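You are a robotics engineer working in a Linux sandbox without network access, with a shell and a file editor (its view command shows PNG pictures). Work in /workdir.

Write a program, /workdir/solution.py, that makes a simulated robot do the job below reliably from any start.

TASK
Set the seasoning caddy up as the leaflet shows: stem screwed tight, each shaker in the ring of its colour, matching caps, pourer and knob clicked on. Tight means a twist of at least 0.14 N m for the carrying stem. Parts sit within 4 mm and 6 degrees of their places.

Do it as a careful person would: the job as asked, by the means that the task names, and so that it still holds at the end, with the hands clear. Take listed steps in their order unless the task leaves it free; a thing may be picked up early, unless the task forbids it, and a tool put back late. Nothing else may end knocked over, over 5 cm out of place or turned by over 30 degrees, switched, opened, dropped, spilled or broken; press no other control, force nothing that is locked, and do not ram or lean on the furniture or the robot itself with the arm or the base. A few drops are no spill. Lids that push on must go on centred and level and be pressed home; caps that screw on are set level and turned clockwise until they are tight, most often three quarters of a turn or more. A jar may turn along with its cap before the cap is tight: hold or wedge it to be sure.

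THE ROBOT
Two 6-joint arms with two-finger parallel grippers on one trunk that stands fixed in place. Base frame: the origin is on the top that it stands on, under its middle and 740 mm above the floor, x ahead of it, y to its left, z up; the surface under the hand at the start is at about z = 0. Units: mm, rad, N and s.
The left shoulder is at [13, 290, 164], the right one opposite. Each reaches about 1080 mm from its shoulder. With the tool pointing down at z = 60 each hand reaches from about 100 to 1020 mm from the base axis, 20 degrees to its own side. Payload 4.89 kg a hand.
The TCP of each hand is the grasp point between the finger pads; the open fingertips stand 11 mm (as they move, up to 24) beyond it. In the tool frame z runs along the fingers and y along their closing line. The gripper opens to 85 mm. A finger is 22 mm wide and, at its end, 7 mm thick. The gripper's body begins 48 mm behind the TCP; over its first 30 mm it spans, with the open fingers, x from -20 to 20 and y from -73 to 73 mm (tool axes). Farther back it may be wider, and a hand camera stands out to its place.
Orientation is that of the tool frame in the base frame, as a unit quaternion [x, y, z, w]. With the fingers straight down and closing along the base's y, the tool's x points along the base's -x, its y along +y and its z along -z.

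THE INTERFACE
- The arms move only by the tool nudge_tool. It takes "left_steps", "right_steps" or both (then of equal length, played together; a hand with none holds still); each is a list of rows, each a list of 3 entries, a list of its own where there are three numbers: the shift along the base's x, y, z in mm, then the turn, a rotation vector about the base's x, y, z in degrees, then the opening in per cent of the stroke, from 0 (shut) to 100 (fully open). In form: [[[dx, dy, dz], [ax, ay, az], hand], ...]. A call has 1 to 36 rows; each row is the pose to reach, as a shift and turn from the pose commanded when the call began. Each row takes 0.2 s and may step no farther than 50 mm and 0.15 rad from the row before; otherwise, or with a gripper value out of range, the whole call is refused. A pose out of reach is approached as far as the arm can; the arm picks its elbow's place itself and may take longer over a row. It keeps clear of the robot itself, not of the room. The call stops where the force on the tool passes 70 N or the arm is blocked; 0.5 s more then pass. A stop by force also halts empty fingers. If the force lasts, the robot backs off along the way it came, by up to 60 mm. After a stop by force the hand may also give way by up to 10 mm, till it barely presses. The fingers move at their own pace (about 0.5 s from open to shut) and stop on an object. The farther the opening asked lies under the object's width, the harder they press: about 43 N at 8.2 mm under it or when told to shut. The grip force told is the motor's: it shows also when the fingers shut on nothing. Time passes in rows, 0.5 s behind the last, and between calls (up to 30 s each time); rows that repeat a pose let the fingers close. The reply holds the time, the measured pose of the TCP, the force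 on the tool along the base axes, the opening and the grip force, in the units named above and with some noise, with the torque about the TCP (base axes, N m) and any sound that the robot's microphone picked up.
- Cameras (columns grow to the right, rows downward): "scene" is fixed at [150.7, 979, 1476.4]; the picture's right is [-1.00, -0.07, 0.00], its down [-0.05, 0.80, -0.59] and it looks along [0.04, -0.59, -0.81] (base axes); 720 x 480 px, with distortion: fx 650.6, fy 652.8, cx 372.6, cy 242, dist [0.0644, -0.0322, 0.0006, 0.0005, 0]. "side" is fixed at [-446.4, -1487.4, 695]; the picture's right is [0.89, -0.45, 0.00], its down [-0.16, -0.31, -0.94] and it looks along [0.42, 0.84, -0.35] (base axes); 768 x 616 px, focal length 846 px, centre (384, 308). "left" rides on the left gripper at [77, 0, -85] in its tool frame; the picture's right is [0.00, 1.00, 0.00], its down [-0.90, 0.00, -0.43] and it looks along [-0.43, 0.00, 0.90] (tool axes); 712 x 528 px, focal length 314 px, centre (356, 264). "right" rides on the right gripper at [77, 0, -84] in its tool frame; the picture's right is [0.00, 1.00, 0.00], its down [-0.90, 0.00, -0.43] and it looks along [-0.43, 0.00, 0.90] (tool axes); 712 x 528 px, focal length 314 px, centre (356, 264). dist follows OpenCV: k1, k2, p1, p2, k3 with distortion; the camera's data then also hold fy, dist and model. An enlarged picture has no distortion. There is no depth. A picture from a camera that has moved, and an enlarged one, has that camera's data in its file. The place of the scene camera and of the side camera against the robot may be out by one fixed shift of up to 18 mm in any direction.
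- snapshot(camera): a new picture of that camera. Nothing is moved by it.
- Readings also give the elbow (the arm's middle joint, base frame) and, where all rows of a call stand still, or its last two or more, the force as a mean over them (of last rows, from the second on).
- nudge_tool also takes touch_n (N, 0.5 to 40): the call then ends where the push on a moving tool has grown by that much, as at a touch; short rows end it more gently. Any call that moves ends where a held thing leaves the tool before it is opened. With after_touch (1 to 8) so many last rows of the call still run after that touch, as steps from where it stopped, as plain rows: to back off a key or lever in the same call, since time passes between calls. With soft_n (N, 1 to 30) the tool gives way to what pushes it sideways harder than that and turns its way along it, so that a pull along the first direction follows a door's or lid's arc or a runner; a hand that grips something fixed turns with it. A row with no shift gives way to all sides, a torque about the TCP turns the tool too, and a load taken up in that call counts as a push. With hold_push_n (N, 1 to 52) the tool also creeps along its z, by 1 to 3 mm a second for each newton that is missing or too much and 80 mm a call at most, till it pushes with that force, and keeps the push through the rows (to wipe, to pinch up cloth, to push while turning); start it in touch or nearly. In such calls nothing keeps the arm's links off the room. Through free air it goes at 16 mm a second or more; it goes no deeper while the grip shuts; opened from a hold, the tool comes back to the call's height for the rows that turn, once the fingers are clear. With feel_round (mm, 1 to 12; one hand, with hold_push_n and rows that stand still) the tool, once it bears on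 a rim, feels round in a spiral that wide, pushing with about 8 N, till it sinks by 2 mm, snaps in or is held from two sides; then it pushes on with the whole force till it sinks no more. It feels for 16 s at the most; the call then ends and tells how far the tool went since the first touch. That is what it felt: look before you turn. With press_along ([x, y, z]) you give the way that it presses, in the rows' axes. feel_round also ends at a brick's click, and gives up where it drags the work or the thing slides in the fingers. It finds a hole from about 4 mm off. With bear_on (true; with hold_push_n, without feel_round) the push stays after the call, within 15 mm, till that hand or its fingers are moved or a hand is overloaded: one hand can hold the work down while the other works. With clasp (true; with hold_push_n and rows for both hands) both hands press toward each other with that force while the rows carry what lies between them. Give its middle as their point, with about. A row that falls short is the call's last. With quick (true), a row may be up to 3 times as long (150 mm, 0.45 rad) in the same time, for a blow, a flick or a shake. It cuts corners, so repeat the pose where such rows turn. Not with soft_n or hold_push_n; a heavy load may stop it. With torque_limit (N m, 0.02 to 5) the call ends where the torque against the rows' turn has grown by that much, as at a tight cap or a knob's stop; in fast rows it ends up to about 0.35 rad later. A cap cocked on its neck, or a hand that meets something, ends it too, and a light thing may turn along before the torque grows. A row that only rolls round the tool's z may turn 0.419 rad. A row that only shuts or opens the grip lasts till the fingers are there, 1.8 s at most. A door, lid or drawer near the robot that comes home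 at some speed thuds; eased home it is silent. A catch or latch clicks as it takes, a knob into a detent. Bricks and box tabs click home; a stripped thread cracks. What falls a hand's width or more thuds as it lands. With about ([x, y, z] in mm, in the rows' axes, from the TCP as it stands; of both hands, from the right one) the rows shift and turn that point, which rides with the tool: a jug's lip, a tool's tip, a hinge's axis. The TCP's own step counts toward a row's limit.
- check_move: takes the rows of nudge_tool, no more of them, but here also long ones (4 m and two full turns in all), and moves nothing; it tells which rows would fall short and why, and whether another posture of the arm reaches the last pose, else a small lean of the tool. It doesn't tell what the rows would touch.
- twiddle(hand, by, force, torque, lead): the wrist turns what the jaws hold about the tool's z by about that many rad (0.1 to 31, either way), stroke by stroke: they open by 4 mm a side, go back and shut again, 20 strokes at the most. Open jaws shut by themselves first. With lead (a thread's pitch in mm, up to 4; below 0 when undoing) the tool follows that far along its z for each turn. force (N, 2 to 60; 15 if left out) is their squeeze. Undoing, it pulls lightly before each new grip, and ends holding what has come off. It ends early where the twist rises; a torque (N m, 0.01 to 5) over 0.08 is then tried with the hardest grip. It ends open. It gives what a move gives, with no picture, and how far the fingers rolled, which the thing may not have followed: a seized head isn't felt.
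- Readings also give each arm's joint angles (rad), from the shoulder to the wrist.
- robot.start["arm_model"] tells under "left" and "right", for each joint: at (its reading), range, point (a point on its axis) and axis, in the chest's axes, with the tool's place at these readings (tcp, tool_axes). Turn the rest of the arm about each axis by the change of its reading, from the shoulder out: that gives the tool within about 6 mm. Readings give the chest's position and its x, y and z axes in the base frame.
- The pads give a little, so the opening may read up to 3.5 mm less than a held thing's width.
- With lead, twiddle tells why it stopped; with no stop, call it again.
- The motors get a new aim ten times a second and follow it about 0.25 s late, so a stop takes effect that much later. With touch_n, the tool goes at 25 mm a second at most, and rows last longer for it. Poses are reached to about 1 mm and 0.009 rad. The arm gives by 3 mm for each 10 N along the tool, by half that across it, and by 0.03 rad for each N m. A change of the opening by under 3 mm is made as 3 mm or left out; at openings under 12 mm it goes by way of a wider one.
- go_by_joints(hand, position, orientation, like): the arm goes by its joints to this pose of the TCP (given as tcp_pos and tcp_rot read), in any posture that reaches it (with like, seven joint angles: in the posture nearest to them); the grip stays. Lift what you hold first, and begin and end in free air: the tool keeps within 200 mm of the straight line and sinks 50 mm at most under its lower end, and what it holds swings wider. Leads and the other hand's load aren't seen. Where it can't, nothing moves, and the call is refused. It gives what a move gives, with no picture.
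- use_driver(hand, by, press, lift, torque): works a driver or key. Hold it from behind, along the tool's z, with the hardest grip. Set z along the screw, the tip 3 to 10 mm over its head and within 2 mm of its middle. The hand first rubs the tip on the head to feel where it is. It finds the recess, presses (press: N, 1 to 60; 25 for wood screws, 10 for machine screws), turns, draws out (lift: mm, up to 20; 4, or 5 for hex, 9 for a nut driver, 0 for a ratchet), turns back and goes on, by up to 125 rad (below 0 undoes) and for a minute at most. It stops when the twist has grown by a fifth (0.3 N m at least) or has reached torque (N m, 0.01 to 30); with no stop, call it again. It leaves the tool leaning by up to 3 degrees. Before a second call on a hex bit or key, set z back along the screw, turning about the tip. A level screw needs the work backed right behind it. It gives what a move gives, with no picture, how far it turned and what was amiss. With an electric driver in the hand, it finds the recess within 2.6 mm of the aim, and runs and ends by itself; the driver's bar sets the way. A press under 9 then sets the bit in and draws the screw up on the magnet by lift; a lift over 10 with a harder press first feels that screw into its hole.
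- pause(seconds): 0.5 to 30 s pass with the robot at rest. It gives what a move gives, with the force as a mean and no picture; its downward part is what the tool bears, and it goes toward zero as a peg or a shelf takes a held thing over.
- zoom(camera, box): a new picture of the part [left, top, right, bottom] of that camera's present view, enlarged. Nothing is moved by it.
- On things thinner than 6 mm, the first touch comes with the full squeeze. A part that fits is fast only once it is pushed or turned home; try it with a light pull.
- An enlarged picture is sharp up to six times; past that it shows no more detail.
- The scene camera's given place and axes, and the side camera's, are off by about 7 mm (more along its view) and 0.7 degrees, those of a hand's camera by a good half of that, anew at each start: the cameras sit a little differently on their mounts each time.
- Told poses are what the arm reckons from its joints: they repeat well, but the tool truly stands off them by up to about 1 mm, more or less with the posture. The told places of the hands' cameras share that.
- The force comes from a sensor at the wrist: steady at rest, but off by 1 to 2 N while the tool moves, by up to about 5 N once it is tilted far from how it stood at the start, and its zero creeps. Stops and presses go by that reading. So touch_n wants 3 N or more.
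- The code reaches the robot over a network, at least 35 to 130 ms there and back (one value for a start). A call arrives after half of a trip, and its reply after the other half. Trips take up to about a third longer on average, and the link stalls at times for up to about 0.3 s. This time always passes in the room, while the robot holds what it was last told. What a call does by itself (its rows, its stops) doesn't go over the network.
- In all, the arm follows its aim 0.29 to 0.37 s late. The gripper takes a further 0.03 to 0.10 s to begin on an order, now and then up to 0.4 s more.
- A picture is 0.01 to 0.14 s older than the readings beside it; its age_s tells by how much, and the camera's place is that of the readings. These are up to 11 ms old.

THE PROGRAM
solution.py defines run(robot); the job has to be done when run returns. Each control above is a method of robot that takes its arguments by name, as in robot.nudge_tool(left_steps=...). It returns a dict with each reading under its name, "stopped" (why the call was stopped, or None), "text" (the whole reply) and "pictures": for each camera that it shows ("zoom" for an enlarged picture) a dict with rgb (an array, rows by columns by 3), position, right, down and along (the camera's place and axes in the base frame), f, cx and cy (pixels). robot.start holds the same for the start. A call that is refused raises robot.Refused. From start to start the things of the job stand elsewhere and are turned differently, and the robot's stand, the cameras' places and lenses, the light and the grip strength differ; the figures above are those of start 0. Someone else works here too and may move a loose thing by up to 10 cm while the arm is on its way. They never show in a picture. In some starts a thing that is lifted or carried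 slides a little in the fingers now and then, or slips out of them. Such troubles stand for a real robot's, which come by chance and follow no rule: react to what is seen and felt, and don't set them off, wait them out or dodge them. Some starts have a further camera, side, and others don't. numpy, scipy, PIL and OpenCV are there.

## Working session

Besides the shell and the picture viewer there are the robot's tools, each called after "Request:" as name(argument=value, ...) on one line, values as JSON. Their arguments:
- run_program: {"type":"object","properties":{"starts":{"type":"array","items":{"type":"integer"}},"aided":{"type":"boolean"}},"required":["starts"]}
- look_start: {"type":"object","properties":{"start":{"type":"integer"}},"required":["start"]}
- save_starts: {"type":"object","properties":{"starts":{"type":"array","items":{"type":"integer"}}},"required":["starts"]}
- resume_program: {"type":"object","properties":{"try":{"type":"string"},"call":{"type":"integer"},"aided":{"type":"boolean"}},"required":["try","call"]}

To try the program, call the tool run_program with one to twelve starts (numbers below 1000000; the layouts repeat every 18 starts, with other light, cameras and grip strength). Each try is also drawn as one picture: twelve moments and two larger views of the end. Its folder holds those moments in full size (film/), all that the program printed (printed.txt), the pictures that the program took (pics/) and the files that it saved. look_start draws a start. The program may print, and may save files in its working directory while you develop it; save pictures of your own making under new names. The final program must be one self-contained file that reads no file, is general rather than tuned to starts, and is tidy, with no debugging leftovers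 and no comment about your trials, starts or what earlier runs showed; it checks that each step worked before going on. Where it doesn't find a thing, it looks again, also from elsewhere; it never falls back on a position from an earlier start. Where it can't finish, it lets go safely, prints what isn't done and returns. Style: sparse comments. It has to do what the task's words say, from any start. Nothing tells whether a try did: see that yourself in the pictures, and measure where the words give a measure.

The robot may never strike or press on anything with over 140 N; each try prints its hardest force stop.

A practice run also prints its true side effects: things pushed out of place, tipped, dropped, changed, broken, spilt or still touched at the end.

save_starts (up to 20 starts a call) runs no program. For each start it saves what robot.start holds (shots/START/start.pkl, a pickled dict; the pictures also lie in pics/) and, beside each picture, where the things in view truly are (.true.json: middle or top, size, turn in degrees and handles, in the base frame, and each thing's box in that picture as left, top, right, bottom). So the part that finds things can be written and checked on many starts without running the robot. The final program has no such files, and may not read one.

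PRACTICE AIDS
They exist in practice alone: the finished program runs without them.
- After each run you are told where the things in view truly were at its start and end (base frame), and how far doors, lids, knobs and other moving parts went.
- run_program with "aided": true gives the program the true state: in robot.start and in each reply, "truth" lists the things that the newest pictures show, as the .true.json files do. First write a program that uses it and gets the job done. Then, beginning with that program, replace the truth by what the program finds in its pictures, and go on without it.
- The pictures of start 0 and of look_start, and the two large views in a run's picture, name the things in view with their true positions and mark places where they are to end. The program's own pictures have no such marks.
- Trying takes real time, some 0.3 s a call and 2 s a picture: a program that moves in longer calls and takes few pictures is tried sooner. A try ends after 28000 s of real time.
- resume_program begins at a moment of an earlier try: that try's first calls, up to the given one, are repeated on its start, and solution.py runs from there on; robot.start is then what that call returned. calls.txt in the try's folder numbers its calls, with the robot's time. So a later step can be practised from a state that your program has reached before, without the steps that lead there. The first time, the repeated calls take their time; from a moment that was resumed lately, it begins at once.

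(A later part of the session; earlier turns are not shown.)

```bash
cd /workdir && ls && cat build.sh && wc -l src/*
```

```text
__pycache__
bak
build.sh
devlib.py
pics
runs
shots
solution.py
src
start0
tmp
#!/bin/bash
# build.sh            -> final solution.py
# build.sh dev [code] -> with instrumentation, and extra code appended
cd /workdir
cat $(ls src/*.py | LC_ALL=C sort) > solution.py
if [ "$1" = dev ]; then cat tmp/devwrap.py >> solution.py; echo "$2" >> solution.py; fi
rm -f tmp/STOP
python3 -m py_compile solution.py && wc -l solution.py
  106 src/a_head.py
  175 src/b_shapes.py
  165 src/c_view.py
  191 src/c_w_fit.py
  104 src/d_arm.py
  252 src/e_rig.py
   93 src/f_parts.py
  246 src/g_scene.py
  222 src/h_plan.py
  354 src/i_job.py
 1908 total
## 28 Dec 10:30: push ramp (Rig.push/lean/rub), draw_clear (rolling), set_down, review added; dev limits LIMIT_T/LIMIT_TRIES; batch 013 = starts 36..51
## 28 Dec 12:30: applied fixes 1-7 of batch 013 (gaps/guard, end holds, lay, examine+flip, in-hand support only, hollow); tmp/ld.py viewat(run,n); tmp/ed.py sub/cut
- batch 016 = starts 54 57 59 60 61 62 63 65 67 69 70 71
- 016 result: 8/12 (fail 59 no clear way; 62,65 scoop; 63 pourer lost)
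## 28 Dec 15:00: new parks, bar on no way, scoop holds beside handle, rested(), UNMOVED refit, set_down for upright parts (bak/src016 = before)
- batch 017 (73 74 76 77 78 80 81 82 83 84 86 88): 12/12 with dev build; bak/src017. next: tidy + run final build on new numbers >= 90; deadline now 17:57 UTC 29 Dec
```

```bash
cd /workdir && cat src/i_job*
```

```text
# ---------------------------------------------------------------- the job

SQUEEZE, TWIST, PITCH, TRIES = 9.0, 0.24, 1.0, 12
PINCH_PUSH, FULL_PUSH = 21.0, 49.0


class Job:
    def __init__(self, robot):
        self.rig = Rig(robot)
        self.scene = Scene(self.rig)
        self.planner = Planner(self.scene)
        self.troubles = Trouble, robot.Refused

    def seat(self, part):
        return self.scene.block.pose @ part.seat

    def carry(self, part, hand, in_hand):
        part.hand, part.in_hand = hand, in_hand
        self.rig.load[hand] = moved(in_hand, part.shape.balls)
        self.scene.map_room()

    def let_go(self, hand):
        self.rig.load[hand] = NO_BALLS
        self.rig.grip(hand, self.rig.width(hand) + RELEASE)
        self.rig.move(hand, back(self.rig.tool(hand), 65), pace=12)

    def close_in(self, hand, goal, width):
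        """Moves the open fingers round a part and shuts them on it."""
        rig = self.rig
        opening = rig.asked[hand]
        rig.line(hand, goal, pace=5, touch_n=6)
        if np.linalg.norm(rig.tool(hand).p - goal.p) > 3.5:
            raise Trouble("the fingers met something")
        rig.grip(hand, width - SQUEEZE)
        if not -4.5 < rig.width(hand) - width < 3:
            rig.grip(hand, opening)
            raise Trouble("the fingers did not get the part")

    def approach(self, part):
        """Brings a hand close to a part, looking twice on the way. Gives the hand and its hold."""
        rig, scene, planner = self.rig, self.scene, self.planner
        for _ in range(4):
            if part.shape.round:
                part.pose = levelled(part.pose)
            scene.map_room(part)
            access = planner.access(part)
            scene.map_room()
            if not access:
                scene.examine(part, scene.overlook(part.middle, 220, 200))
                raise Trouble(f"there is no room to take the {part.name}")
            hand, hold, opening = access
            planned = part.pose @ hold.pose
            if abs(rig.width(hand) - opening) > 2:
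                rig.grip(hand, opening)
            rig.travel(hand, planner.standoff(hand, planned), then=[planned, back(planned, 45)])
            far = rig.look(hand, part.middle, 250)
            scene.refresh([far], part)
            if part.lost:
                part.doubts.append(part.middle)
                raise Trouble(f"the {part.name} is not where it was")
            scene.map_room(part)
            goal = part.pose @ hold.pose
            if apart(goal, planned) < 15 and planner.crowding(hand, goal, hold.width, opening) < np.inf:
                break
        else:
            raise Trouble(f"the {part.name} does not stay in one place")
        rig.move(hand, back(goal, 45), pace=25)
        near = rig.look(hand, part.middle, part.shape.size + 60)
        scene.check(part, [near])
        if not part.lost:
            scene.examine(part, [near, far])
        if part.lost or apart(part.pose @ hold.pose, goal) > 15:
            raise Trouble(f"the {part.name} has moved")
        rig.settle(hand, back(part.pose @ hold.pose, 45))
        return hand, hold

    def pick(self, part):
        rig = self.rig
        hand, hold = self.approach(part)
        part.used.append(hold)
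        if hold.drag is not None:
            return self.draw_clear(part, hand, hold)
        self.close_in(hand, part.pose @ hold.pose, hold.width)
        if part.seated:
            return self.release(part, hand, self.screw(hand))
        part.origin, part.misses = part.pose, 0
        self.carry(part, hand, hold.pose.inv())
        rig.move(hand, rig.tool(hand).shifted(50 * Z), pace=12)

    def draw_clear(self, part, hand, hold):
        """Rolls or slides a part a little way under the fingertips."""
        rig = self.rig
        part.tries += 1
        if rig.line(hand, (part.pose @ hold.pose).shifted(-6 * Z), pace=3, touch_n=4)["stopped"]:
            shares = np.clip(np.linspace(-0.15, 1.15, 26), 0, 1)
            rig.rub(hand, [rig.tool(hand).shifted(share * hold.drag) for share in shares], 5)
            part.pose = part.pose.shifted(hold.drag / (2 if part.rolls else 1))
        rig.move(hand, back(rig.tool(hand), 60), pace=8)

    def refit(self, part, views):
        """Finds how a part sits in the fingers."""
        tool = self.rig.tool(part.hand)
        match, quality, pose = self.scene.match(part, views), 0, tool @ part.in_hand
        kept = match.refine(pose, (2, 1.5, 1, 0.7), UNMOVED, tool.R)
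        for span, lean, enough in ((12, 24, 1), (21, 60, 0.38), (6, 12, 1)):
            if quality < enough:
                turns = np.outer(range(-lean, lean + 1, 6), Y * DEG)
                quality, pose = match.track(pose, (span, 0, span), turns, PINCHED, tool.R, keep=9)
        if quality > LIKELY:
            self.carry(part, part.hand, tool.inv() @ (pose if quality > 1.1 * match.quality(kept) else kept))

    def hand_over(self, part):
        """Passes a part to the other hand, which takes it by its top. Tells whether there was a way."""
        rig, giver, taker = self.rig, part.hand, OTHER[part.hand]
        self.refit(part, [rig.look(giver, part.middle, part.shape.size + 60)])
        meeting = self.planner.meeting(part)
        if not meeting:
            return False
        pose, hold = meeting
        part.misses += 1
        rig.grip(taker, hold.width + 20)
        rig.travel(giver, pose)
        views = [rig.look(giver, (pose @ part.in_hand).apply(part.shape.middle), part.shape.size + 60)]
        before = part.in_hand
        self.refit(part, views)
        if apart(before, part.in_hand) > 6:
            raise Trouble(f"the {part.name} slid in the fingers")
        goal = part.pose @ hold.pose
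        rig.travel(taker, back(goal, 80), alone=True)
        rig.move(taker, back(goal, 45), pace=25)
        view = rig.look(taker, part.middle, part.shape.size + 60)
        quality, seen = self.scene.match(part, [view]).track(part.pose, (3, 3, 3), [0 * Z], SEATED * [1, 1, 3, 5, 5, 1])
        if quality > LIKELY and apart(seen, part.pose) < 8:
            goal = seen @ hold.pose
        rig.settle(taker, back(goal, 45))
        self.close_in(taker, goal, hold.width)
        part.misses = 0
        self.carry(part, taker, hold.pose.inv())
        self.let_go(giver)
        return True

    def aim(self, part, view):
        """The tool pose that seats a held part, by a view of both the part and what it goes onto."""
        scene, base = self.scene, part.base
        seat = scene.match(scene.block, [view]).refine(scene.block.pose, (2, 1.5, 1, 0.7), SEATED) @ part.seat
        if base is not scene.block:
            match, expected = scene.match(base, [view], coloured=False), seat @ part.seat.inv() @ base.seat
            seen = match.refine(expected, (2, 1.5, 1, 0.7), SEATED * [0.3, 0.3, 0.1, 1, 1, 1])
            if match.shown(seen) > 0.4 and match.quality(seen) < 0.15:
                base.done, base.seated, base.lost = False, False, True
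                raise Trouble(f"the {base.name} has left its place")
            seat = seat.shifted(np.clip(seen.p - expected.p, -1, 1) * [1, 1, 0])
        R = swing(part.pose.axis, Z) @ part.pose.R if part.shape.round else seat.R
        return Pose(seat.p, R) @ part.in_hand.inv()

    def insert(self, part, goal):
        """Lowers a held part into its place. Tells how far short of home it ends."""
        rig, hand, snaps = self.rig, part.hand, self.rig.snaps

        def short():
            return rig.tool(hand).p[2] - goal.p[2]

        rig.line(hand, goal.shifted(-1.5 * Z), pace=2, touch_n=4)
        if short() > part.entry - 5:
            rig.rub(hand, [rig.tool(hand)] * 8, 10, feel_round=5)
        if short() > part.entry - 5:
            part.misses += 1
            raise Trouble(f"the {part.name} did not go in")
        if part.fastening == "click" and rig.snaps == snaps:
            rig.push(hand, PINCH_PUSH)
        elif short() > (6 if part.fastening == "screw" else 2) and rig.snaps == snaps:
            rig.push(hand, 8)
        return short()

    def screw(self, hand):
        """Turns the stem clockwise. Tells whether the twist was reached."""
        for _ in range(5):
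            stopped = self.rig.call("twiddle", hand=hand, by=12, force=20, torque=TWIST, lead=PITCH)["stopped"]
            self.rig.asked[hand] = self.rig.width(hand)
            if stopped:
                return "torque asked" in stopped
        return False

    def place(self, part):
        """Puts a held part in its place. Tells whether the hand has room for that."""
        rig, scene, hand = self.rig, self.scene, part.hand
        for _ in range(3):
            _, planned = self.planner.placing(hand, part, part.in_hand, rig.width(hand), self.seat(part))
            if planned is None:
                return False
            rig.travel(hand, planned.shifted((part.entry + HOVER) * Z), then=[planned])
            view = rig.look(hand, self.seat(part).apply(part.entry * Z), 250)
            self.refit(part, [view])
            scene.refresh([view], scene.block)
            if scene.block.lost:
                raise Trouble("the block is not where it was")
            goal = self.aim(part, view)
            if not part.upright(part.in_hand):
                raise Trouble(f"the {part.name} slid in the fingers")
            width = rig.width(hand)
            if apart(goal, planned) < 12 and self.planner.crowding(hand, goal.shifted(3 * Z), width, width + 6) < np.inf:
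                break
        else:
            return False
        rig.move(hand, goal.shifted((part.entry + 7) * Z), pace=15)
        view = rig.look(hand, self.seat(part).apply((part.entry + part.shape.top / 3) * Z), 140)
        self.refit(part, [view])
        goal = self.aim(part, view)
        rig.settle(hand, goal.shifted((part.entry + 5) * Z))
        snaps = rig.snaps
        short = self.insert(part, goal)
        part.hand, part.seated, rig.load[hand] = None, True, NO_BALLS
        if part.fastening == "screw":
            self.release(part, hand, self.screw(hand))
        else:
            self.release(part, hand, rig.snaps > snaps if part.fastening else short < 3)
        return True

    def release(self, part, hand, firm):
        """Lets go of a part in its place; it is done if it is firm and seen to sit well."""
        self.let_go(hand)
        part.done = self.inspect(part, [self.rig.look(hand, part.middle, 160)]) and firm
        part.tries += int(not part.done and part.fastening != "click")

    def sighting(self, part, views):
        """The quality with which a part is seen at its place, and whether it sits well there."""
        seat, middle = self.seat(part), part.shape.middle
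        quality, pose = self.scene.match(part, views).track(seat, (3, 3, 3), [0 * Z], FREE / 3)
        return quality, np.linalg.norm(pose.apply(middle) - seat.apply(middle)) < 3.5 and angle(pose.axis, Z) < 5 * DEG

    def inspect(self, part, views):
        """Whether a part sits well, looking also from above where in doubt. One that is not there counts as lost."""
        scene = self.scene
        scene.map_room()
        quality, well = self.sighting(part, views)
        if quality < LIKELY or not well:
            quality, well = self.sighting(part, views + scene.overlook(part.middle, 260, 160))
        if quality < FAINT:
            part.done, part.seated, part.lost = False, False, True
            raise Trouble(f"the {part.name} is not in its place")
        return well

    def press(self, part):
        """Presses a part that sits loosely in its place home with the fingertips."""
        rig, scene = self.rig, self.scene
        scene.map_room(part)
        hand, goal = self.planner.pressing(part, PRESSING)
        scene.map_room()
        rig.grip(hand, PRESSING)
        rig.travel(hand, back(goal, 50), then=[goal])
        rig.settle(hand, back(goal, 35))
        rig.line(hand, back(goal, -3), pace=3, touch_n=4)
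        if rig.tool(hand).p[2] - goal.p[2] < part.entry:
            rig.push(hand, FULL_PUSH if part.fastening else 10)
        home = abs(rig.tool(hand).p[2] - goal.p[2]) < 3
        rig.move(hand, back(goal, 70), pace=12)
        part.done = self.inspect(part, [rig.look(hand, part.middle, 160)]) and home
        if not part.done:
            part.seated = False
            raise Trouble(f"the {part.name} did not go home")

    def set_down(self, part):
        """Puts a held part on a free spot."""
        rig, hand = self.rig, part.hand
        spot, goal = self.planner.resting_place(part)
        rig.travel(hand, goal.shifted(50 * Z), then=[goal])
        rig.line(hand, goal.shifted(-10 * Z), pace=4, touch_n=4)
        part.pose, part.hand = spot, None
        self.let_go(hand)
        self.scene.map_room()

    def held(self):
        return [part for part in self.scene.parts if part.hand]

    def advance(self, part):
        """Does the next thing that a part needs."""
        scene = self.scene
        missing = [thing for thing in scene.missing() if thing in (scene.block, part) or not (thing.sought or part.hand)]
        if self.held() and not part.hand:
            self.set_down(self.held()[0])
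        elif missing:
            scene.seek(missing[0])
        elif part.hand:
            step = self.place if part.upright(part.in_hand) else self.hand_over
            if part.misses > 2 or not step(part):
                part.tries += 1
                self.set_down(part)
        elif part.seated and part.fastening != "screw":
            self.press(part)
        else:
            self.pick(part)

    def recover(self):
        """Takes note of a part that has fallen, and draws the hands back after a mishap."""
        rig = self.rig
        for part in self.held():
            if not len(rig.load[part.hand]):
                part.pose, part.hand, part.lost = rig.tool(part.hand) @ part.in_hand, None, True
                rig.call("pause", seconds=4)
        self.scene.map_room()
        for hand in sorted(HANDS, key=lambda hand: len(rig.load[hand])):
            tool, held, other = rig.tool(hand), rig.hand_balls(hand), rig.body(OTHER[hand])
            away = tool.shifted(45 * Z) if len(rig.load[hand]) else back(tool, 45)
            now, then = (rig.clearance(hand, rig.arms[hand].joints(pose), held, other) for pose in (tool, away))
            if now < min(then, 20):
                rig.line(hand, away, pace=12)

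    def attempt(self, step, *arguments):
        """Tells whether a step went without trouble."""
        with suppress(*self.troubles):
            step(*arguments)
            return True
        for _ in range(2):
            with suppress(*self.troubles):
                self.recover()
                break
        return False

    def survey(self):
        rig = self.rig
        for hand in HANDS:
            rig.line(hand, Pose(rig.tool(hand).p * [1, 1, 0] + 400 * Z, rig.tool(hand).R))
        return any(self.attempt(self.scene.explore, rig.rng.uniform(-40, 40, 3) * (n > 0)) for n in range(4))

    def review(self):
        """Looks over the caddy for parts that have left their places."""
        scene = self.scene
        views = scene.overlook(scene.block.middle + 50 * Z, 300, 320)
        done = [part for part in scene.parts if part.done]
        for part in done if views else ():
            if not any(other.base is part for other in done) and self.sighting(part, views)[0] < FAINT:
                self.inspect(part, views)

    def pending(self):
        return next((part for part in self.scene.parts if not part.done and part.tries < TRIES
                     and (part.base is self.scene.block or part.base.done)), None)

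    def run(self):
        for _ in range(3 if self.survey() else 0):
            while part := self.pending():
                if not self.attempt(self.advance, part):
                    part.tries += 1
            for part in self.held() * 3:
                if part.hand:
                    self.attempt(self.set_down, part)
            if self.attempt(self.review):
                break


def run(robot):
    job = Job(robot)
    job.run()
    left = [part.name for part in job.scene.parts if not part.done]
    print("Not done: " + ", ".join(left) if left else "The caddy is set up.")
```

```bash
cd /workdir && cat src/a_head.py src/e_rig.py
```

```text
"""Sets the seasoning caddy up in the leaflet's order: stem, knob, shakers, caps, cruet, pourer, scoop.

Parts are found by fitting their outlines to hand-camera pictures. A part that lies on its side
is passed to the other hand, which takes it by its top. Units: mm, rad, N.
"""
import itertools
from collections import namedtuple
from contextlib import suppress
from functools import cached_property, lru_cache
from operator import itemgetter

import cv2
import numpy as np
from scipy.optimize import least_squares
from scipy.spatial import cKDTree
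from scipy.spatial.distance import cdist
from scipy.spatial.transform import Rotation

HANDS = ("left", "right")
OTHER = {"left": "right", "right": "left"}
X, Y, Z = np.eye(3)
DOWN = np.diag([-1.0, 1.0, -1.0])
DEG = np.pi / 180
NO_BALLS = np.zeros((0, 4))
first = itemgetter(0)


class Trouble(Exception):
    """A step did not work and has to be tried again."""


class Pose(namedtuple("Pose", "p R")):
    def __matmul__(self, other):
        return Pose(self.R @ other.p + self.p, self.R @ other.R)

    def inv(self):
        return Pose(-self.R.T @ self.p, self.R.T)

    def apply(self, points):
        return np.asarray(points, float) @ self.R.T + self.p

    def shifted(self, by):
        return Pose(self.p + by, self.R)

    @property
    def axis(self):
        return self.R[:, 2]


def turn(vector):
    return cv2.Rodrigues(np.asarray(vector, float))[0]


def turn_vector(R):
    return Rotation.from_matrix(R).as_rotvec()


def at(point=(0, 0, 0), yaw=0.0):
    return Pose(np.array(point, float), turn(Z * yaw))


def unit(v):
    return v / np.maximum(np.linalg.norm(v, axis=-1, keepdims=True), 1e-9)


def angle(a, b):
    return np.arccos(np.clip(a @ b, -1, 1))


def swing(a, b):
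    """The shortest turn that takes direction a to direction b."""
    return turn(unit(np.cross(a, b)) * angle(a, b))


def row_of(a, b, step):
    a, b = np.array(a, float), np.array(b, float)
    return np.linspace(a, b, int(np.ceil(np.linalg.norm(b - a) / step)) + 1)


def grid(*spans, step):
    lines = [np.linspace(lo, hi, int(np.ceil((hi - lo) / step)) + 1) for lo, hi in spans]
    return np.stack(np.meshgrid(*lines, indexing="ij"), -1).reshape(-1, len(spans))


def between(a, b, share):
    return Pose(a.p + share * (b.p - a.p), turn(share * turn_vector(b.R @ a.R.T)) @ a.R)


def apart(a, b):
    """How far two poses are from each other, a degree counting as a millimetre."""
    return np.linalg.norm(a.p - b.p) + np.linalg.norm(turn_vector(a.R @ b.R.T)) / DEG


def balls(points, radius):
    points = np.atleast_2d(np.array(points, float))
    return np.c_[points, np.full(len(points), radius)]


def moved(pose, some):
    return np.c_[pose.apply(some[:, :3]), some[:, 3]]


def gap(a, b):
    return (cdist(a[:, :3], b[:, :3]) - a[:, 3:] - b[:, 3]).min()


# ---------------------------------------------------------------- moving and looking

WALL_X, UNSEEN_TOP, CLOTH_TOP = 725.0, 135.0, 30.0
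GIVE = np.array([0.15, 0.15, 0.35])
PARKS = [(pan, lift, 1.5) for lift in (-0.25, -0.6) for pan in (-0.35, -0.9, 0.15, -1.5, -2.1, -2.6, 0.7)]
PARKS += [(0.7, -0.6, 0.8), (1.05, -0.6, 0.9), (-2.75, 0, 1.5)]


class Rig:
    """Both arms, with what they hold and what stands round them."""

    def __init__(self, robot):
        self.robot, self.reading = robot, robot.start
        self.arms = {hand: Arm(robot.start, hand) for hand in HANDS}
        self.lenses = {hand: Lens(robot.start["pictures"][hand], self.tool(hand)) for hand in HANDS}
        self.collars = np.vstack([arm.collar for arm in self.arms.values()])
        self.asked = dict.fromkeys(HANDS, STROKE)
        self.load = dict.fromkeys(HANDS, NO_BALLS)
        self.room, self.floor = cKDTree([[1e4, 0, 0]]), UNSEEN_TOP
        self.barred = {hand: [] for hand in HANDS}
        self.snaps = 0
        self.rng = np.random.default_rng(0)

    def tool(self, hand):
        return Pose(np.array(self.reading[hand + "_tcp_pos"], float),
                    Rotation.from_quat(self.reading[hand + "_tcp_rot"]).as_matrix())

    def joints(self, hand):
        return np.delete(self.reading[hand + "_joint angles"], 2)

    def width(self, hand):
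        return self.reading[hand + "_width"]

    def force(self, hand):
        return np.array(self.reading[hand + "_force"], float)

    def hand_balls(self, hand):
        return np.vstack([gripper_balls(self.width(hand)), self.load[hand]])

    def body(self, hand, q=None, held=None):
        arm = self.arms[hand]
        q = self.joints(hand) if q is None else q
        held = self.hand_balls(hand) if held is None else held
        return np.vstack([arm.column, *arm.links(q), moved(arm.pose(q), held)])

    def room_gap(self, some, floor):
        free = self.room.query(some[:, :3], distance_upper_bound=some[:, 3].max() + 30)[0]
        return (np.minimum(free, np.minimum(some[:, 2] - floor, WALL_X - some[:, 0])) - some[:, 3]).min()

    def gaps(self, hand, q, held, other, floor=0.0):
        """The room round an arm at joints q: to the things about it, and to where the robot would stop itself.
        `held` rides on its tool, `other` is the other arm."""
        arm = self.arms[hand]
        upper, fore, wrist = arm.links(q)
        end = moved(arm.pose(q), held)
        links = np.vstack([upper, fore, wrist])
        robot = min(gap(np.vstack([end, wrist]), np.vstack([upper, other, arm.column, self.collars])) - 24,
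                    gap(np.vstack([upper, fore]), other) - 14, gap(np.vstack([end, links]), MAST) - 14,
                    gap(fore, np.vstack([end, arm.column])) - 14)
        return np.array([min(self.room_gap(end, floor), self.room_gap(links, 0) - 5), 2.5 * robot])

    def clearance(self, hand, q, held, other):
        return -np.inf if q is None else self.gaps(hand, q, held, other).min()

    def room_at(self, hand, pose, held):
        """The clearance at a tool pose once the other arm is out of the way."""
        return self.clearance(hand, self.arms[hand].joints(pose), held, self.arms[OTHER[hand]].column)

    def route(self, hand, start, goal, held, other, tries=0):
        """Joint angles along a clear way from start to goal, or None."""
        arm = self.arms[hand]
        ends = np.array([self.gaps(hand, q, held, other, self.floor) for q in (start, goal)])
        points = np.array([arm.pose(q).p for q in (start, goal)])

        def leg(a, b):
            return np.linspace(a, b, int(np.abs((b - a) * [9, 9, 7, 4, 4, 2]).max() * 3) + 2)

        def clear(a, b):
            for q in self.rng.permutation(leg(a, b)):
                eased = ends - 1 + np.outer(np.linalg.norm(points - arm.pose(q).p, axis=1), [0.1, 0.2])
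                if np.any(self.gaps(hand, q, held, other, self.floor) < np.minimum(eased.min(0), [20, 10])):
                    return False
            return True

        def exits(q):
            pose = arm.pose(q)
            away = unit((pose.p - arm.origin) * [1, 1, 0])
            shifts = [60 * Z, 130 * Z, 80 * Z + 90 * away, 80 * Z - 90 * X, 240 * Z, 240 * Z + 120 * away]
            found = (arm.joints(pose.shifted(shift)) for shift in shifts)
            return [q] + [v for v in found if v is not None and abs(v[5] - q[5]) < 1 and clear(q, v)]

        if clear(start, goal):
            return leg(start, goal)
        pairs = sorted(itertools.product(enumerate(exits(start)), enumerate(exits(goal))),
                       key=lambda pair: pair[0][0] + pair[1][0])
        ways = [[a, b] for (_, a), (_, b) in pairs]
        for a, b in ways[:] * (tries // len(ways)):
            via = (a + b) / 2 + self.rng.normal([0, -0.2, -0.2, 0, 0, 0], [0.4, 0.3, 0.3, 0.5, 0.3, 0.6])
            ways.append([a, np.clip(via, *arm.limits.T), b])
        for way in ways:
            if all(clear(a, b) for a, b in zip(way, way[1:])):
                stops = [start, *way, goal]
                return np.vstack([leg(a, b) for a, b in zip(stops, stops[1:])])
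        return None

    def parks(self, hand):
        """Postures in which an idle arm can wait, the present one first."""
        now = self.joints(hand)
        spots = [np.array([pan, lift, pitch - lift, pitch, np.pi / 2, now[5]]) for pan, lift, pitch in PARKS]
        return [now] + sorted(spots, key=lambda q: np.abs(q - now)[:2].sum())

    def call(self, control, **arguments):
        self.reading = getattr(self.robot, control)(**arguments)
        self.snaps += any(sound in str(self.reading.get("heard")) for sound in ("snap", "click"))
        return self.reading

    def send(self, hand, poses, **options):
        origin = self.tool(hand)
        grip = float(np.clip(100 * self.asked[hand] / STROKE, 0, 100))
        rows = [[(pose.p - origin.p).tolist(), np.degrees(turn_vector(pose.R @ origin.R.T)).tolist(), grip]
                for pose in poses]
        reply = self.call("nudge_tool", **{hand + "_steps": rows}, **options)
        if len(self.load[hand]) and (self.width(hand) < self.asked[hand] + 3 or "left the tool" in str(reply["stopped"])):
            self.load[hand] = NO_BALLS
            raise Trouble("it slipped out of the fingers")
        return reply

    def follow(self, hand, path, pace=45.0, **options):
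        """Moves through a list of close poses, at about `pace` mm a row."""
        steps = [max(np.linalg.norm(b.p - a.p) / pace, np.linalg.norm(turn_vector(b.R @ a.R.T)) / 0.135)
                 for a, b in zip(path, path[1:])]
        marks = np.r_[0, np.cumsum(steps)]
        rows = []
        for mark in np.linspace(0, marks[-1], int(marks[-1]) + 2)[1:]:
            i = min(np.searchsorted(marks, mark, "right") - 1, len(steps) - 1)
            rows.append(between(path[i], path[i + 1], (mark - marks[i]) / max(steps[i], 1e-9)))
        while rows:
            origin = self.tool(hand)
            far = [np.linalg.norm(turn_vector(pose.R @ origin.R.T)) > 2.9 for pose in rows[:34]]
            count = far.index(True) if any(far) else len(far)
            reply = self.send(hand, rows[:count] + [rows[count - 1]], **options)
            rows = rows[count:]
            if reply["stopped"] or np.linalg.norm(self.tool(hand).p - (rows[0] if rows else path[-1]).p) > 60:
                break
        if not reply["stopped"] and np.linalg.norm(self.tool(hand).p - path[-1].p) > 5:
            self.barred[hand].append(path[-1])
        return reply

    def line(self, hand, goal, **options):
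        return self.follow(hand, [self.tool(hand), goal], **options)

    def move(self, hand, goal, **options):
        reply = self.line(hand, goal, **options)
        if "left the tool" in str(reply["stopped"]):
            reply = self.line(hand, goal, **options)
        self.arrive(hand, goal, reply)

    def arrive(self, hand, goal, reply):
        if reply["stopped"] or np.linalg.norm(self.tool(hand).p - goal.p) > 5:
            raise Trouble(f"the {hand} arm did not arrive: {reply['stopped']}")

    def drive(self, hand, way):
        path = [self.tool(hand)] + [self.arms[hand].pose(q) for q in way[1:]]
        self.arrive(hand, path[-1], self.follow(hand, path, pace=28.0 if len(self.load[hand]) else 45.0))

    def way_to(self, hand, park, tries):
        """The way to a waiting posture, or None."""
        held, other = self.hand_balls(hand), self.body(OTHER[hand])
        if self.clearance(hand, park, held, other) < 10:
            return None
        return self.route(hand, self.joints(hand), park, held, other, tries)

    def go(self, hand, stops, alone):
        """Drives to the first of some postures once the other arm has made room for all. Tells whether it could."""
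        idle, held = OTHER[hand], self.hand_balls(hand)
        needs = [min(self.gaps(hand, q, held, self.arms[idle].column)[1], 20) for q in stops]
        options = []
        for rank, park in enumerate(self.parks(idle)[:1 if alone else None]):
            other = self.body(idle, park)
            rooms = [self.gaps(hand, q, held, other)[1] for q in stops]
            if alone or all(room >= min(need, 0) for room, need in zip(rooms, needs)):
                options.append((max(np.subtract(needs, rooms).max(), 0) + 0.1 * rank, rank, park, other))
        for tries, (_, rank, park, other) in itertools.product((0, 150), sorted(options, key=first)[:5]):
            aside = self.way_to(idle, park, tries) if rank else []
            way = None if aside is None else self.route(hand, self.joints(hand), stops[0], held, other, tries)
            if way is not None:
                if rank:
                    self.drive(idle, aside)
                self.drive(hand, way)
                return True
        return False

    def withdraw(self, hand):
        for park in self.parks(hand)[1:]:
            if (way := self.way_to(hand, park, 40)) is not None:
                return self.drive(hand, way)

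    def travel(self, hand, goal, then=(), alone=False):
        """Goes round obstacles to a pose. The other arm first makes room, also for the poses in `then`."""
        stops = [self.arms[hand].joints(pose) for pose in (goal, *then)]
        if stops[0] is None:
            raise Trouble("out of reach")
        stops = [q for q in stops if q is not None]
        if not self.go(hand, stops, alone):
            self.withdraw(hand)
            if not self.go(hand, stops, alone):
                self.barred[hand] += [goal, *then]
                raise Trouble("no clear way")

    def settle(self, hand, goal):
        for _ in range(3):
            here = self.tool(hand)
            if np.linalg.norm(here.p - goal.p) < 0.35 and np.linalg.norm(turn_vector(here.R @ goal.R.T)) < 0.004:
                return
            self.move(hand, goal)

    def lean(self, hand, push):
        """Shifts the arm's aim by as much as the arm gives under this push."""
        tool = self.tool(hand)
        self.send(hand, [tool @ at(GIVE * (push @ tool.R))] * 3)

    def push(self, hand, force):
        """Bears down ever harder until something snaps or the force is reached, then eases off."""
        snaps, rest = self.snaps, self.force(hand)
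        for _ in range(int(force / 6) + 1):
            missing = force - (self.force(hand) - rest)[2]
            if missing < 2 or self.snaps > snaps:
                break
            self.lean(hand, -min(missing, 12) * Z)
        self.lean(hand, self.force(hand) - rest)

    def rub(self, hand, poses, force, **options):
        """Goes through some poses while bearing down, then eases off."""
        rest = self.force(hand)
        self.send(hand, poses, hold_push_n=force, press_along=[0, 0, -1], **options)
        self.lean(hand, self.force(hand) - rest)

    def grip(self, hand, opening):
        self.asked[hand] = max(opening, 0)
        self.send(hand, [self.tool(hand)] * 2)

    def zoom(self, hand, box, depth, with_load=False):
        picture = self.robot.zoom(camera=hand, box=[int(round(v)) for v in box])["pictures"]["zoom"]
        blind = [self.body(h, held=gripper_balls(self.width(h)) if with_load else None) for h in HANDS]
        return View(picture, self.lenses[hand], np.vstack(blind + [MAST]), depth)

    def look(self, hand, point, size):
        """An enlarged picture of a region `size` mm across, in which held things count as seen."""
        tool, lens = self.tool(hand), self.lenses[hand]
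        return self.zoom(hand, lens.box(tool, point, size), (tool @ lens.mount).inv().apply(point)[2], True)
```

```bash
cd /workdir && cat tmp/lg.sh; grep -n -i "snap" runs/017_start81/log.txt | cut -c1-220; cat tmp/devwrap.py
```

```text
#!/bin/bash
# lg.sh run from to : log lines between sim times
awk -v a=$2 -v b=$3 '{t=substr($0,2,6)+0; if(t>=a&&t<=b) print}' /workdir/runs/$1/log.txt | sed -E 's/ cpu[0-9]+//; s/ +/ /g; s/the force on the tool changed.*/TOUCH/; s/; the commanded.*//; s/\((left|right) hand\)//' | uniq | cut -c1-${4:-170}
58:[ 275.2 #89 cpu29]    . r {} pos[281.3, 4.5, 182.8] F[-3.6, 0.8, 17.6] w37.6  snap
157:[ 485.7 #219 cpu45]    . r {} pos[197.1, 98.1, 114.4] F[-1.6, -3.7, 27.0] w14.5  snap
177:[ 524.7 #243 cpu48]    . r {} pos[248.6, 55.8, 101.3] F[-1.2, -1.4, 18.6] w43.9  snap
200:[ 569.2 #269 cpu52]    . r {} pos[148.3, 36.9, 103.0] F[-0.9, -5.0, 20.0] w43.9  snap
225:[ 611.3 #296 cpu55]    . r {} pos[207.3, 1.1, 101.0] F[1.0, -0.1, 0.6] w55.1  snap
277:[ 730.8 #371 cpu61]    . l {} pos[357.0, -45.5, 148.6] F[-0.7, 1.2, 16.6] w20.5  snap


# ======== development instrumentation ========
import pickle,time,traceback,os,json
np.set_printoptions(precision=1,suppress=True,linewidth=200)
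LOG=open('log.txt','w',buffering=1)
DEV=dict(calls=0,t=0,n=0,job=None,depth=0)
def say(*a): print(f"[{DEV['t']:6.1f} #{DEV['calls']} cpu{time.process_time():.0f}]"+' '*DEV['depth'],*a,file=LOG)
def ps(P): return 'None' if P is None else f"{P.p} ax{np.round(P.axis*100).astype(int)}"
class Proxy:
    def __init__(s,r): s.r=r; s.start=r.start; s.Refused=r.Refused
    def __getattr__(s,n):
        def f(**k):
            try: r=getattr(s.r,n)(**k)
            except s.Refused as e: say('REFUSED',n,str(e)[:200]); raise
            DEV['calls']+=1; DEV['t']=r.get('time',DEV['t'])
            if n!='zoom':
                h=k.get('hand') or ('left' if 'left_steps' in k else 'right')
                o={a:b for a,b in k.items() if 'steps' not in a and a not in('press_along','hand')}
                x={a:b for a,b in r.items() if not a.startswith(('time','left','right','chest','text','stopped','pictures','truth')) and 'hardest' not in str(b)}
                if o or r.get('stopped') or x: say(f"  . {h[0]} {o} pos{r[h+'_tcp_pos']} F{r[h+'_force']} w{r[h+'_width']}",str(r['stopped'] or '').replace('stopped in ','')[:95],*x.values())
            return r
        return f
def wrap(cls,name,show=None,enter=False):
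    f=getattr(cls,name)
    def g(self,*a,**k):
        nm=' '.join(x.name if isinstance(x,Thing) else x for x in a if isinstance(x,(Thing,str)))
        if enter: say(name,nm); DEV['depth']+=1
        try: r=f(self,*a,**k)
        except Trouble as e:
            if not hasattr(e,'told'): e.told=1; say('TROUBLE in',name,nm,':',e)
            raise
        finally: DEV['depth']-=enter
        if show:
            m=show(self,r,*a,**k)
            if m: say(name,nm,m)
        return r
    setattr(cls,name,g)
for n in ('pick','hand_over','place','press','set_down','recover','advance','draw_clear','review'):
    if hasattr(Job,n): wrap(Job,n,enter=n!='advance')
for n in ('explore','seek'): wrap(Scene,n,enter=True)
wrap(Scene,'tune',lambda s,r,h,v: f"err {s.rig.lenses[h].error.p} {turn_vector(s.rig.lenses[h].error.R)/DEG} block {ps(s.block.pose)}")
wrap(Scene,'search',lambda s,r,t,*a,**k: f"q{r:.2f} "+('LOST' if t.lost else f"{t.middle} ax{np.round(t.pose.axis*100).astype(int)}"))
wrap(Rig,'lean',lambda s,r,h,p: f"{p} -> z{s.tool(h).p[2]} F{s.force(h)}")
wrap(Job,'sighting',lambda s,r,p,v: f"q{r[0]:.2f} {r[1]} views{len(v)}")
wrap(Planner,'access',lambda s,r,p: 'none' if not r else f"{r[0]} w{r[1].width} op{r[2]} tilt{tilt(p.pose@r[1].pose):.0f} lean{angle(r[1].pose.axis,-Z)/DEG:.0f}")
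wrap(Job,'insert',lambda s,r,p,g: f"short {r:.1f} side {(s.rig.tool(p.hand).p-g.p)[:2]}")
def baseq(s,p,v):
    if p.base is s.scene.block: return ''
    m=s.scene.match(p.base,[v]); P=m.refine(p.base.pose,(2,1.5,1,.7),SEATED*[.3,.3,.1,1,1,1]); return f" baseq{m.quality(P):.2f} shown{m.shown(P):.2f}"
wrap(Job,'aim',lambda s,r,p,v: f"goal {r.p} seat {(r@p.in_hand).p-s.seat(p).p} in_hand {ps(p.in_hand)}"+baseq(s,p,v))
wrap(Rig,'travel')
os.makedirs('fits',exist_ok=True)
def overlay(view,shape,pose,screens,floor,tag):
    im=view.image.copy()
    for _,P,_ in Match(shape,[view],screens,floor).outlines(pose):
        for u in view.pixels(P): cv2.circle(im,(int(u[0]*4),int(u[1]*4)),5,(255,0,255),-1,cv2.LINE_AA,2)
    cv2.putText(im,tag,(3,20),0,.7,(0,0,0),4); cv2.putText(im,tag,(3,20),0,.7,(255,255,0),2)
    DEV['n']+=1; cv2.imwrite(f"fits/{DEV['calls']:04d}_{DEV['n']:03d}_{tag.split(' q')[0].replace(' ','_')}.jpg",im[...,::-1],[1,80])
_track=Match.track
def track(self,pose,*a,**k):
    q,fit=_track(self,pose,*a,**k); sc=DEV['job'].scene
    th=[t for t in (sc.block,*sc.parts) if t.shape is self.shape][0]
    d=fit.apply(self.shape.middle)-pose.apply(self.shape.middle); da=angle(fit.axis,pose.axis)/DEG
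    if th is DEV.get('part') or q<.4 or np.linalg.norm(d)>2.5:
        say(f"  ~ {th.name} q{q:.2f} d{d} {da:.1f}deg"); overlay(self.views[0],self.shape,fit,self.screens,self.floor,f"{th.name} q{q:.2f}")
    return q,fit
Match.track=track
_zoom=Rig.zoom
def zoom(self,*a,**k):
    v=_zoom(self,*a,**k)
    pickle.dump(dict(told=tuple(v.told),f=v.f,centre=v.centre,depth=v.depth,blind=v.blind.astype('f4'),hand=a[0],tool=tuple(self.tool(a[0])),error=tuple(v.lens.error),gain=v.lens.gain,state=state(DEV['job'])),open(f"fits/{DEV['calls']:04d}.pkl",'wb'))
    return v
Rig.zoom=zoom
KEYS=('pose','lost','seated','hand','doubts','in_hand','origin','done','tries','misses','sought')
def plain(v): return ('P',*v) if isinstance(v,Pose) else v
def posed(v): return Pose(*v[1:]) if isinstance(v,tuple) and v and isinstance(v[0],str) else v
def things(job): sc=job.scene; return [sc.leaflet,sc.block,*sc.boards,*sc.parts]
def state(job):
    r=job.rig
    return dict(things=[{k:plain(getattr(t,k)) for k in KEYS if hasattr(t,k)} for t in things(job)],asked=dict(r.asked),load=dict(r.load),floor=r.floor,
                lenses={h:(tuple(l.error),l.gain) for h,l in r.lenses.items()},reading={k:v for k,v in r.reading.items() if k not in('pictures','text','arm_model')},calls=DEV['calls'])
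def restore(job,S):
    r=job.rig
    for t,d in zip(things(job),S['things']):
        for k,v in d.items(): setattr(t,k,posed(v))
    r.asked,r.load,r.floor=S['asked'],S['load'],S['floor']
    for h,(e,g) in S['lenses'].items(): r.lenses[h].error=Pose(*e); r.lenses[h].gain=g
    job.scene.map_room()
_advance=Job.advance
def advance(self,part):
    DEV['part']=part
    if os.path.exists('/workdir/tmp/STOP') or DEV['t']>LIMIT_T or part.tries>LIMIT_TRIES: raise KeyboardInterrupt
    pickle.dump(state(self),open(f"fits/state_{DEV['calls']}.pkl",'wb'))
    return _advance(self,part)
Job.advance=advance
def run(robot):
    robot=Proxy(robot)
    try:
        if not robot.start.get('pictures',{}).get('left') or RESUME:
            src,n=RESUME; now=robot.start
            robot.start=pickle.load(open(f'/workdir/runs/{src}/fits/start.pkl','rb'))
            pickle.dump(robot.start,open('fits/start.pkl','wb'))
            DEV['job']=job=Job(robot); job.rig.reading=now; DEV['calls']=n
            restore(job,pickle.load(open(f'/workdir/runs/{src}/fits/state_{n}.pkl','rb')))
            job.survey=lambda: True
        else:
            S=dict(robot.start); S['pictures']={h:{k:(v*0 if k=='rgb' else v) for k,v in S['pictures'][h].items()} for h in HANDS}
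            pickle.dump(S,open('fits/start.pkl','wb'))
            DEV['job']=job=Job(robot)
        HOOK(job)
        job.run()
        say('END not done:',[p.name for p in job.scene.parts if not p.done],'tries',{p.name:p.tries for p in job.scene.parts if p.tries})
    except KeyboardInterrupt: say('STOPPED')
    except Exception: say('CRASH',traceback.format_exc())
RESUME=None; LIMIT_T=1150; LIMIT_TRIES=6
def HOOK(job): pass
```

```bash
cd /workdir && tmp/lg.sh 017_start81 590 690 190; ls runs/017_start81/fits/state_*; ls runs/017_start81
```

```text
[ 591.1 #284] place blue cap
[ 597.2 #286] ~ blue cap q0.47 d[-0.1 0. -0.5] 0.4deg
[ 597.2 #286] ~ blue cap q0.48 d[ 0. 0. -0.] 0.2deg
[ 597.2 #286] ~ pourer q0.29 d[-1. -0.3 -0.3] 1.8deg
[ 597.2 #286] aim blue cap goal [207.7 1.8 99.9] seat [-0.2 -0.3 -0.2] in_hand [ 0.2 0.1 25.3] ax[ 0 -1 -100] baseq0.46 shown0.78
[ 599.6 #288] ~ blue cap q0.52 d[ 0. -0. -0.2] 0.5deg
[ 599.6 #288] ~ blue cap q0.52 d[-0. -0. 0.] 0.0deg
[ 599.6 #288] aim blue cap goal [207.8 1.7 99.8] seat [-0.3 -0.5 -0.4] in_hand [ 0.3 0.1 25.4] ax[ 0 -1 -100] baseq0.38 shown0.54
[ 606.0 #292] . r {'touch_n': 4} pos[207.6, 1.8, 102.1] F[0.6, 0.2, 1.4] w44.6 row 10 : TOUCH
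[ 607.4 #293] lean right [ -0. -0. -12.] -> z101.9 F[ 0.9 0.4 10.9]
[ 608.7 #294] lean right [ -0. -0. -11.5] -> z101.6 F[-0.5 -1. 20.7]
[ 610.0 #295] lean right [-1.1 -1.2 19.3] -> z101.9 F[0.4 0.5 4. ]
[ 610.0 #295] insert blue cap short 2.1 side [0.1 0.1]
[ 611.3 #296] . r {} pos[207.3, 1.1, 101.0] F[1.0, -0.1, 0.6] w55.1 snap
[ 613.6 #298] ~ blue cap q0.64 d[ 0.2 -0.4 2.5] 1.0deg
[ 613.6 #298] sighting blue cap q0.64 True views1
[ 613.6 #298] press blue cap
[ 623.2 #304] . r {'touch_n': 4} pos[208.0, 1.7, 116.2] F[1.0, 0.1, 1.9] w13.5 row 14 : TOUCH
[ 624.5 #305] lean right [ -0. -0. -12.] -> z116.0 F[-0.7 -1.1 11.3]
[ 625.9 #306] lean right [ -0. -0. -12.] -> z115.8 F[-1.9 -3. 21.8]
[ 627.2 #307] lean right [ -0. -0. -12.] -> z115.7 F[-2.6 -3.1 31.6]
[ 628.5 #308] lean right [ -0. -0. -12.] -> z115.5 F[-4.1 -5. 42.1]
[ 629.8 #309] lean right [-0. -0. -8.8] -> z115.4 F[-5.3 -7.2 50.2]
[ 631.2 #310] lean right [-6.3 -7.3 48.3] -> z116.3 F[2.5 2. 9.1]
[ 633.3 #312] ~ blue cap q0.68 d[0.6 0.2 2.4] 0.9deg
[ 633.3 #312] sighting blue cap q0.68 True views1
[ 633.3 #312] pick cruet
[ 633.3 #312] access cruet left w24 op48 tilt1 lean0
[ 639.3 #315] ~ cruet q0.52 d[-0.9 0.7 -1.8] 0.4deg
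[ 641.4 #317] ~ cruet q0.56 d[-0.4 0.2 -0.6] 0.2deg
[ 641.4 #317] ~ cruet q0.55 d[ 0.2 -0.3 -0.5] 0.2deg
[ 648.1 #321] . l {'touch_n': 6} pos[588.6, 285.3, 116.5] F[0.6, 0.5, -0.1] w48.5 
[ 652.0 #323] place cruet
[ 660.5 #326] ~ cruet q0.54 d[0.6 0.2 0.2] 0.4deg
[ 660.5 #326] ~ cruet q0.54 d[-0. -0.1 0.1] 0.0deg
[ 660.5 #326] aim cruet goal [357.5 -44.7 128.3] seat [-0. -0. 0.1] in_hand [ -0.7 -0.2 116.1] ax[ 0 0 -100]
[ 663.0 #328] ~ cruet q0.60 d[-0.1 0.2 -0.7] 0.1deg
[ 663.0 #328] ~ cruet q0.60 d[-0. -0. 0.] 0.0deg
[ 663.0 #328] aim cruet goal [357.3 -44.8 128.4] seat [-0.3 -0.1 0.1] in_hand [ -0.6 0.1 116.3] ax[ 1 0 -100]
[ 670.3 #332] . l {'touch_n': 4} pos[357.1, -45.0, 128.6] F[0.5, 1.0, -0.1] w22.8 
[ 670.3 #332] insert cruet short 0.2 side [-0.2 -0.2]
[ 673.8 #335] ~ cruet q0.53 d[-0.6 -0.2 -0.6] 0.4deg
[ 673.8 #335] sighting cruet q0.53 True views1
[ 673.8 #335] pick pourer
[ 673.8 #335] access pourer right w12.6 op36.6 tilt0 lean90
[ 682.7 #339] ~ pourer q0.44 d[-0. 1. -0.3] 1.4deg
[ 684.6 #341] ~ pourer q0.56 d[ 0.2 -0.8 -0.6] 2.0deg
[ 684.6 #341] ~ pourer q0.54 d[-0.1 -0. 0.1] 0.4deg
runs/017_start81/fits/state_104.pkl
runs/017_start81/fits/state_116.pkl
runs/017_start81/fits/state_128.pkl
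runs/017_start81/fits/state_140.pkl
runs/017_start81/fits/state_151.pkl
runs/017_start81/fits/state_161.pkl
runs/017_start81/fits/state_172.pkl
runs/017_start81/fits/state_183.pkl
runs/017_start81/fits/state_194.pkl
runs/017_start81/fits/state_210.pkl
runs/017_start81/fits/state_222.pkl
runs/017_start81/fits/state_233.pkl
runs/017_start81/fits/state_247.pkl
runs/017_start81/fits/state_258.pkl
runs/017_start81/fits/state_273.pkl
runs/017_start81/fits/state_284.pkl
runs/017_start81/fits/state_298.pkl
runs/017_start81/fits/state_312.pkl
runs/017_start81/fits/state_323.pkl
runs/017_start81/fits/state_335.pkl
runs/017_start81/fits/state_347.pkl
runs/017_start81/fits/state_361.pkl
runs/017_start81/fits/state_375.pkl
runs/017_start81/fits/state_386.pkl
runs/017_start81/fits/state_43.pkl
runs/017_start81/fits/state_54.pkl
runs/017_start81/fits/state_67.pkl
runs/017_start81/fits/state_78.pkl
runs/017_start81/fits/state_93.pkl
calls.txt
film
film.png
fits
log.txt
pics
printed.txt
solution.py
```

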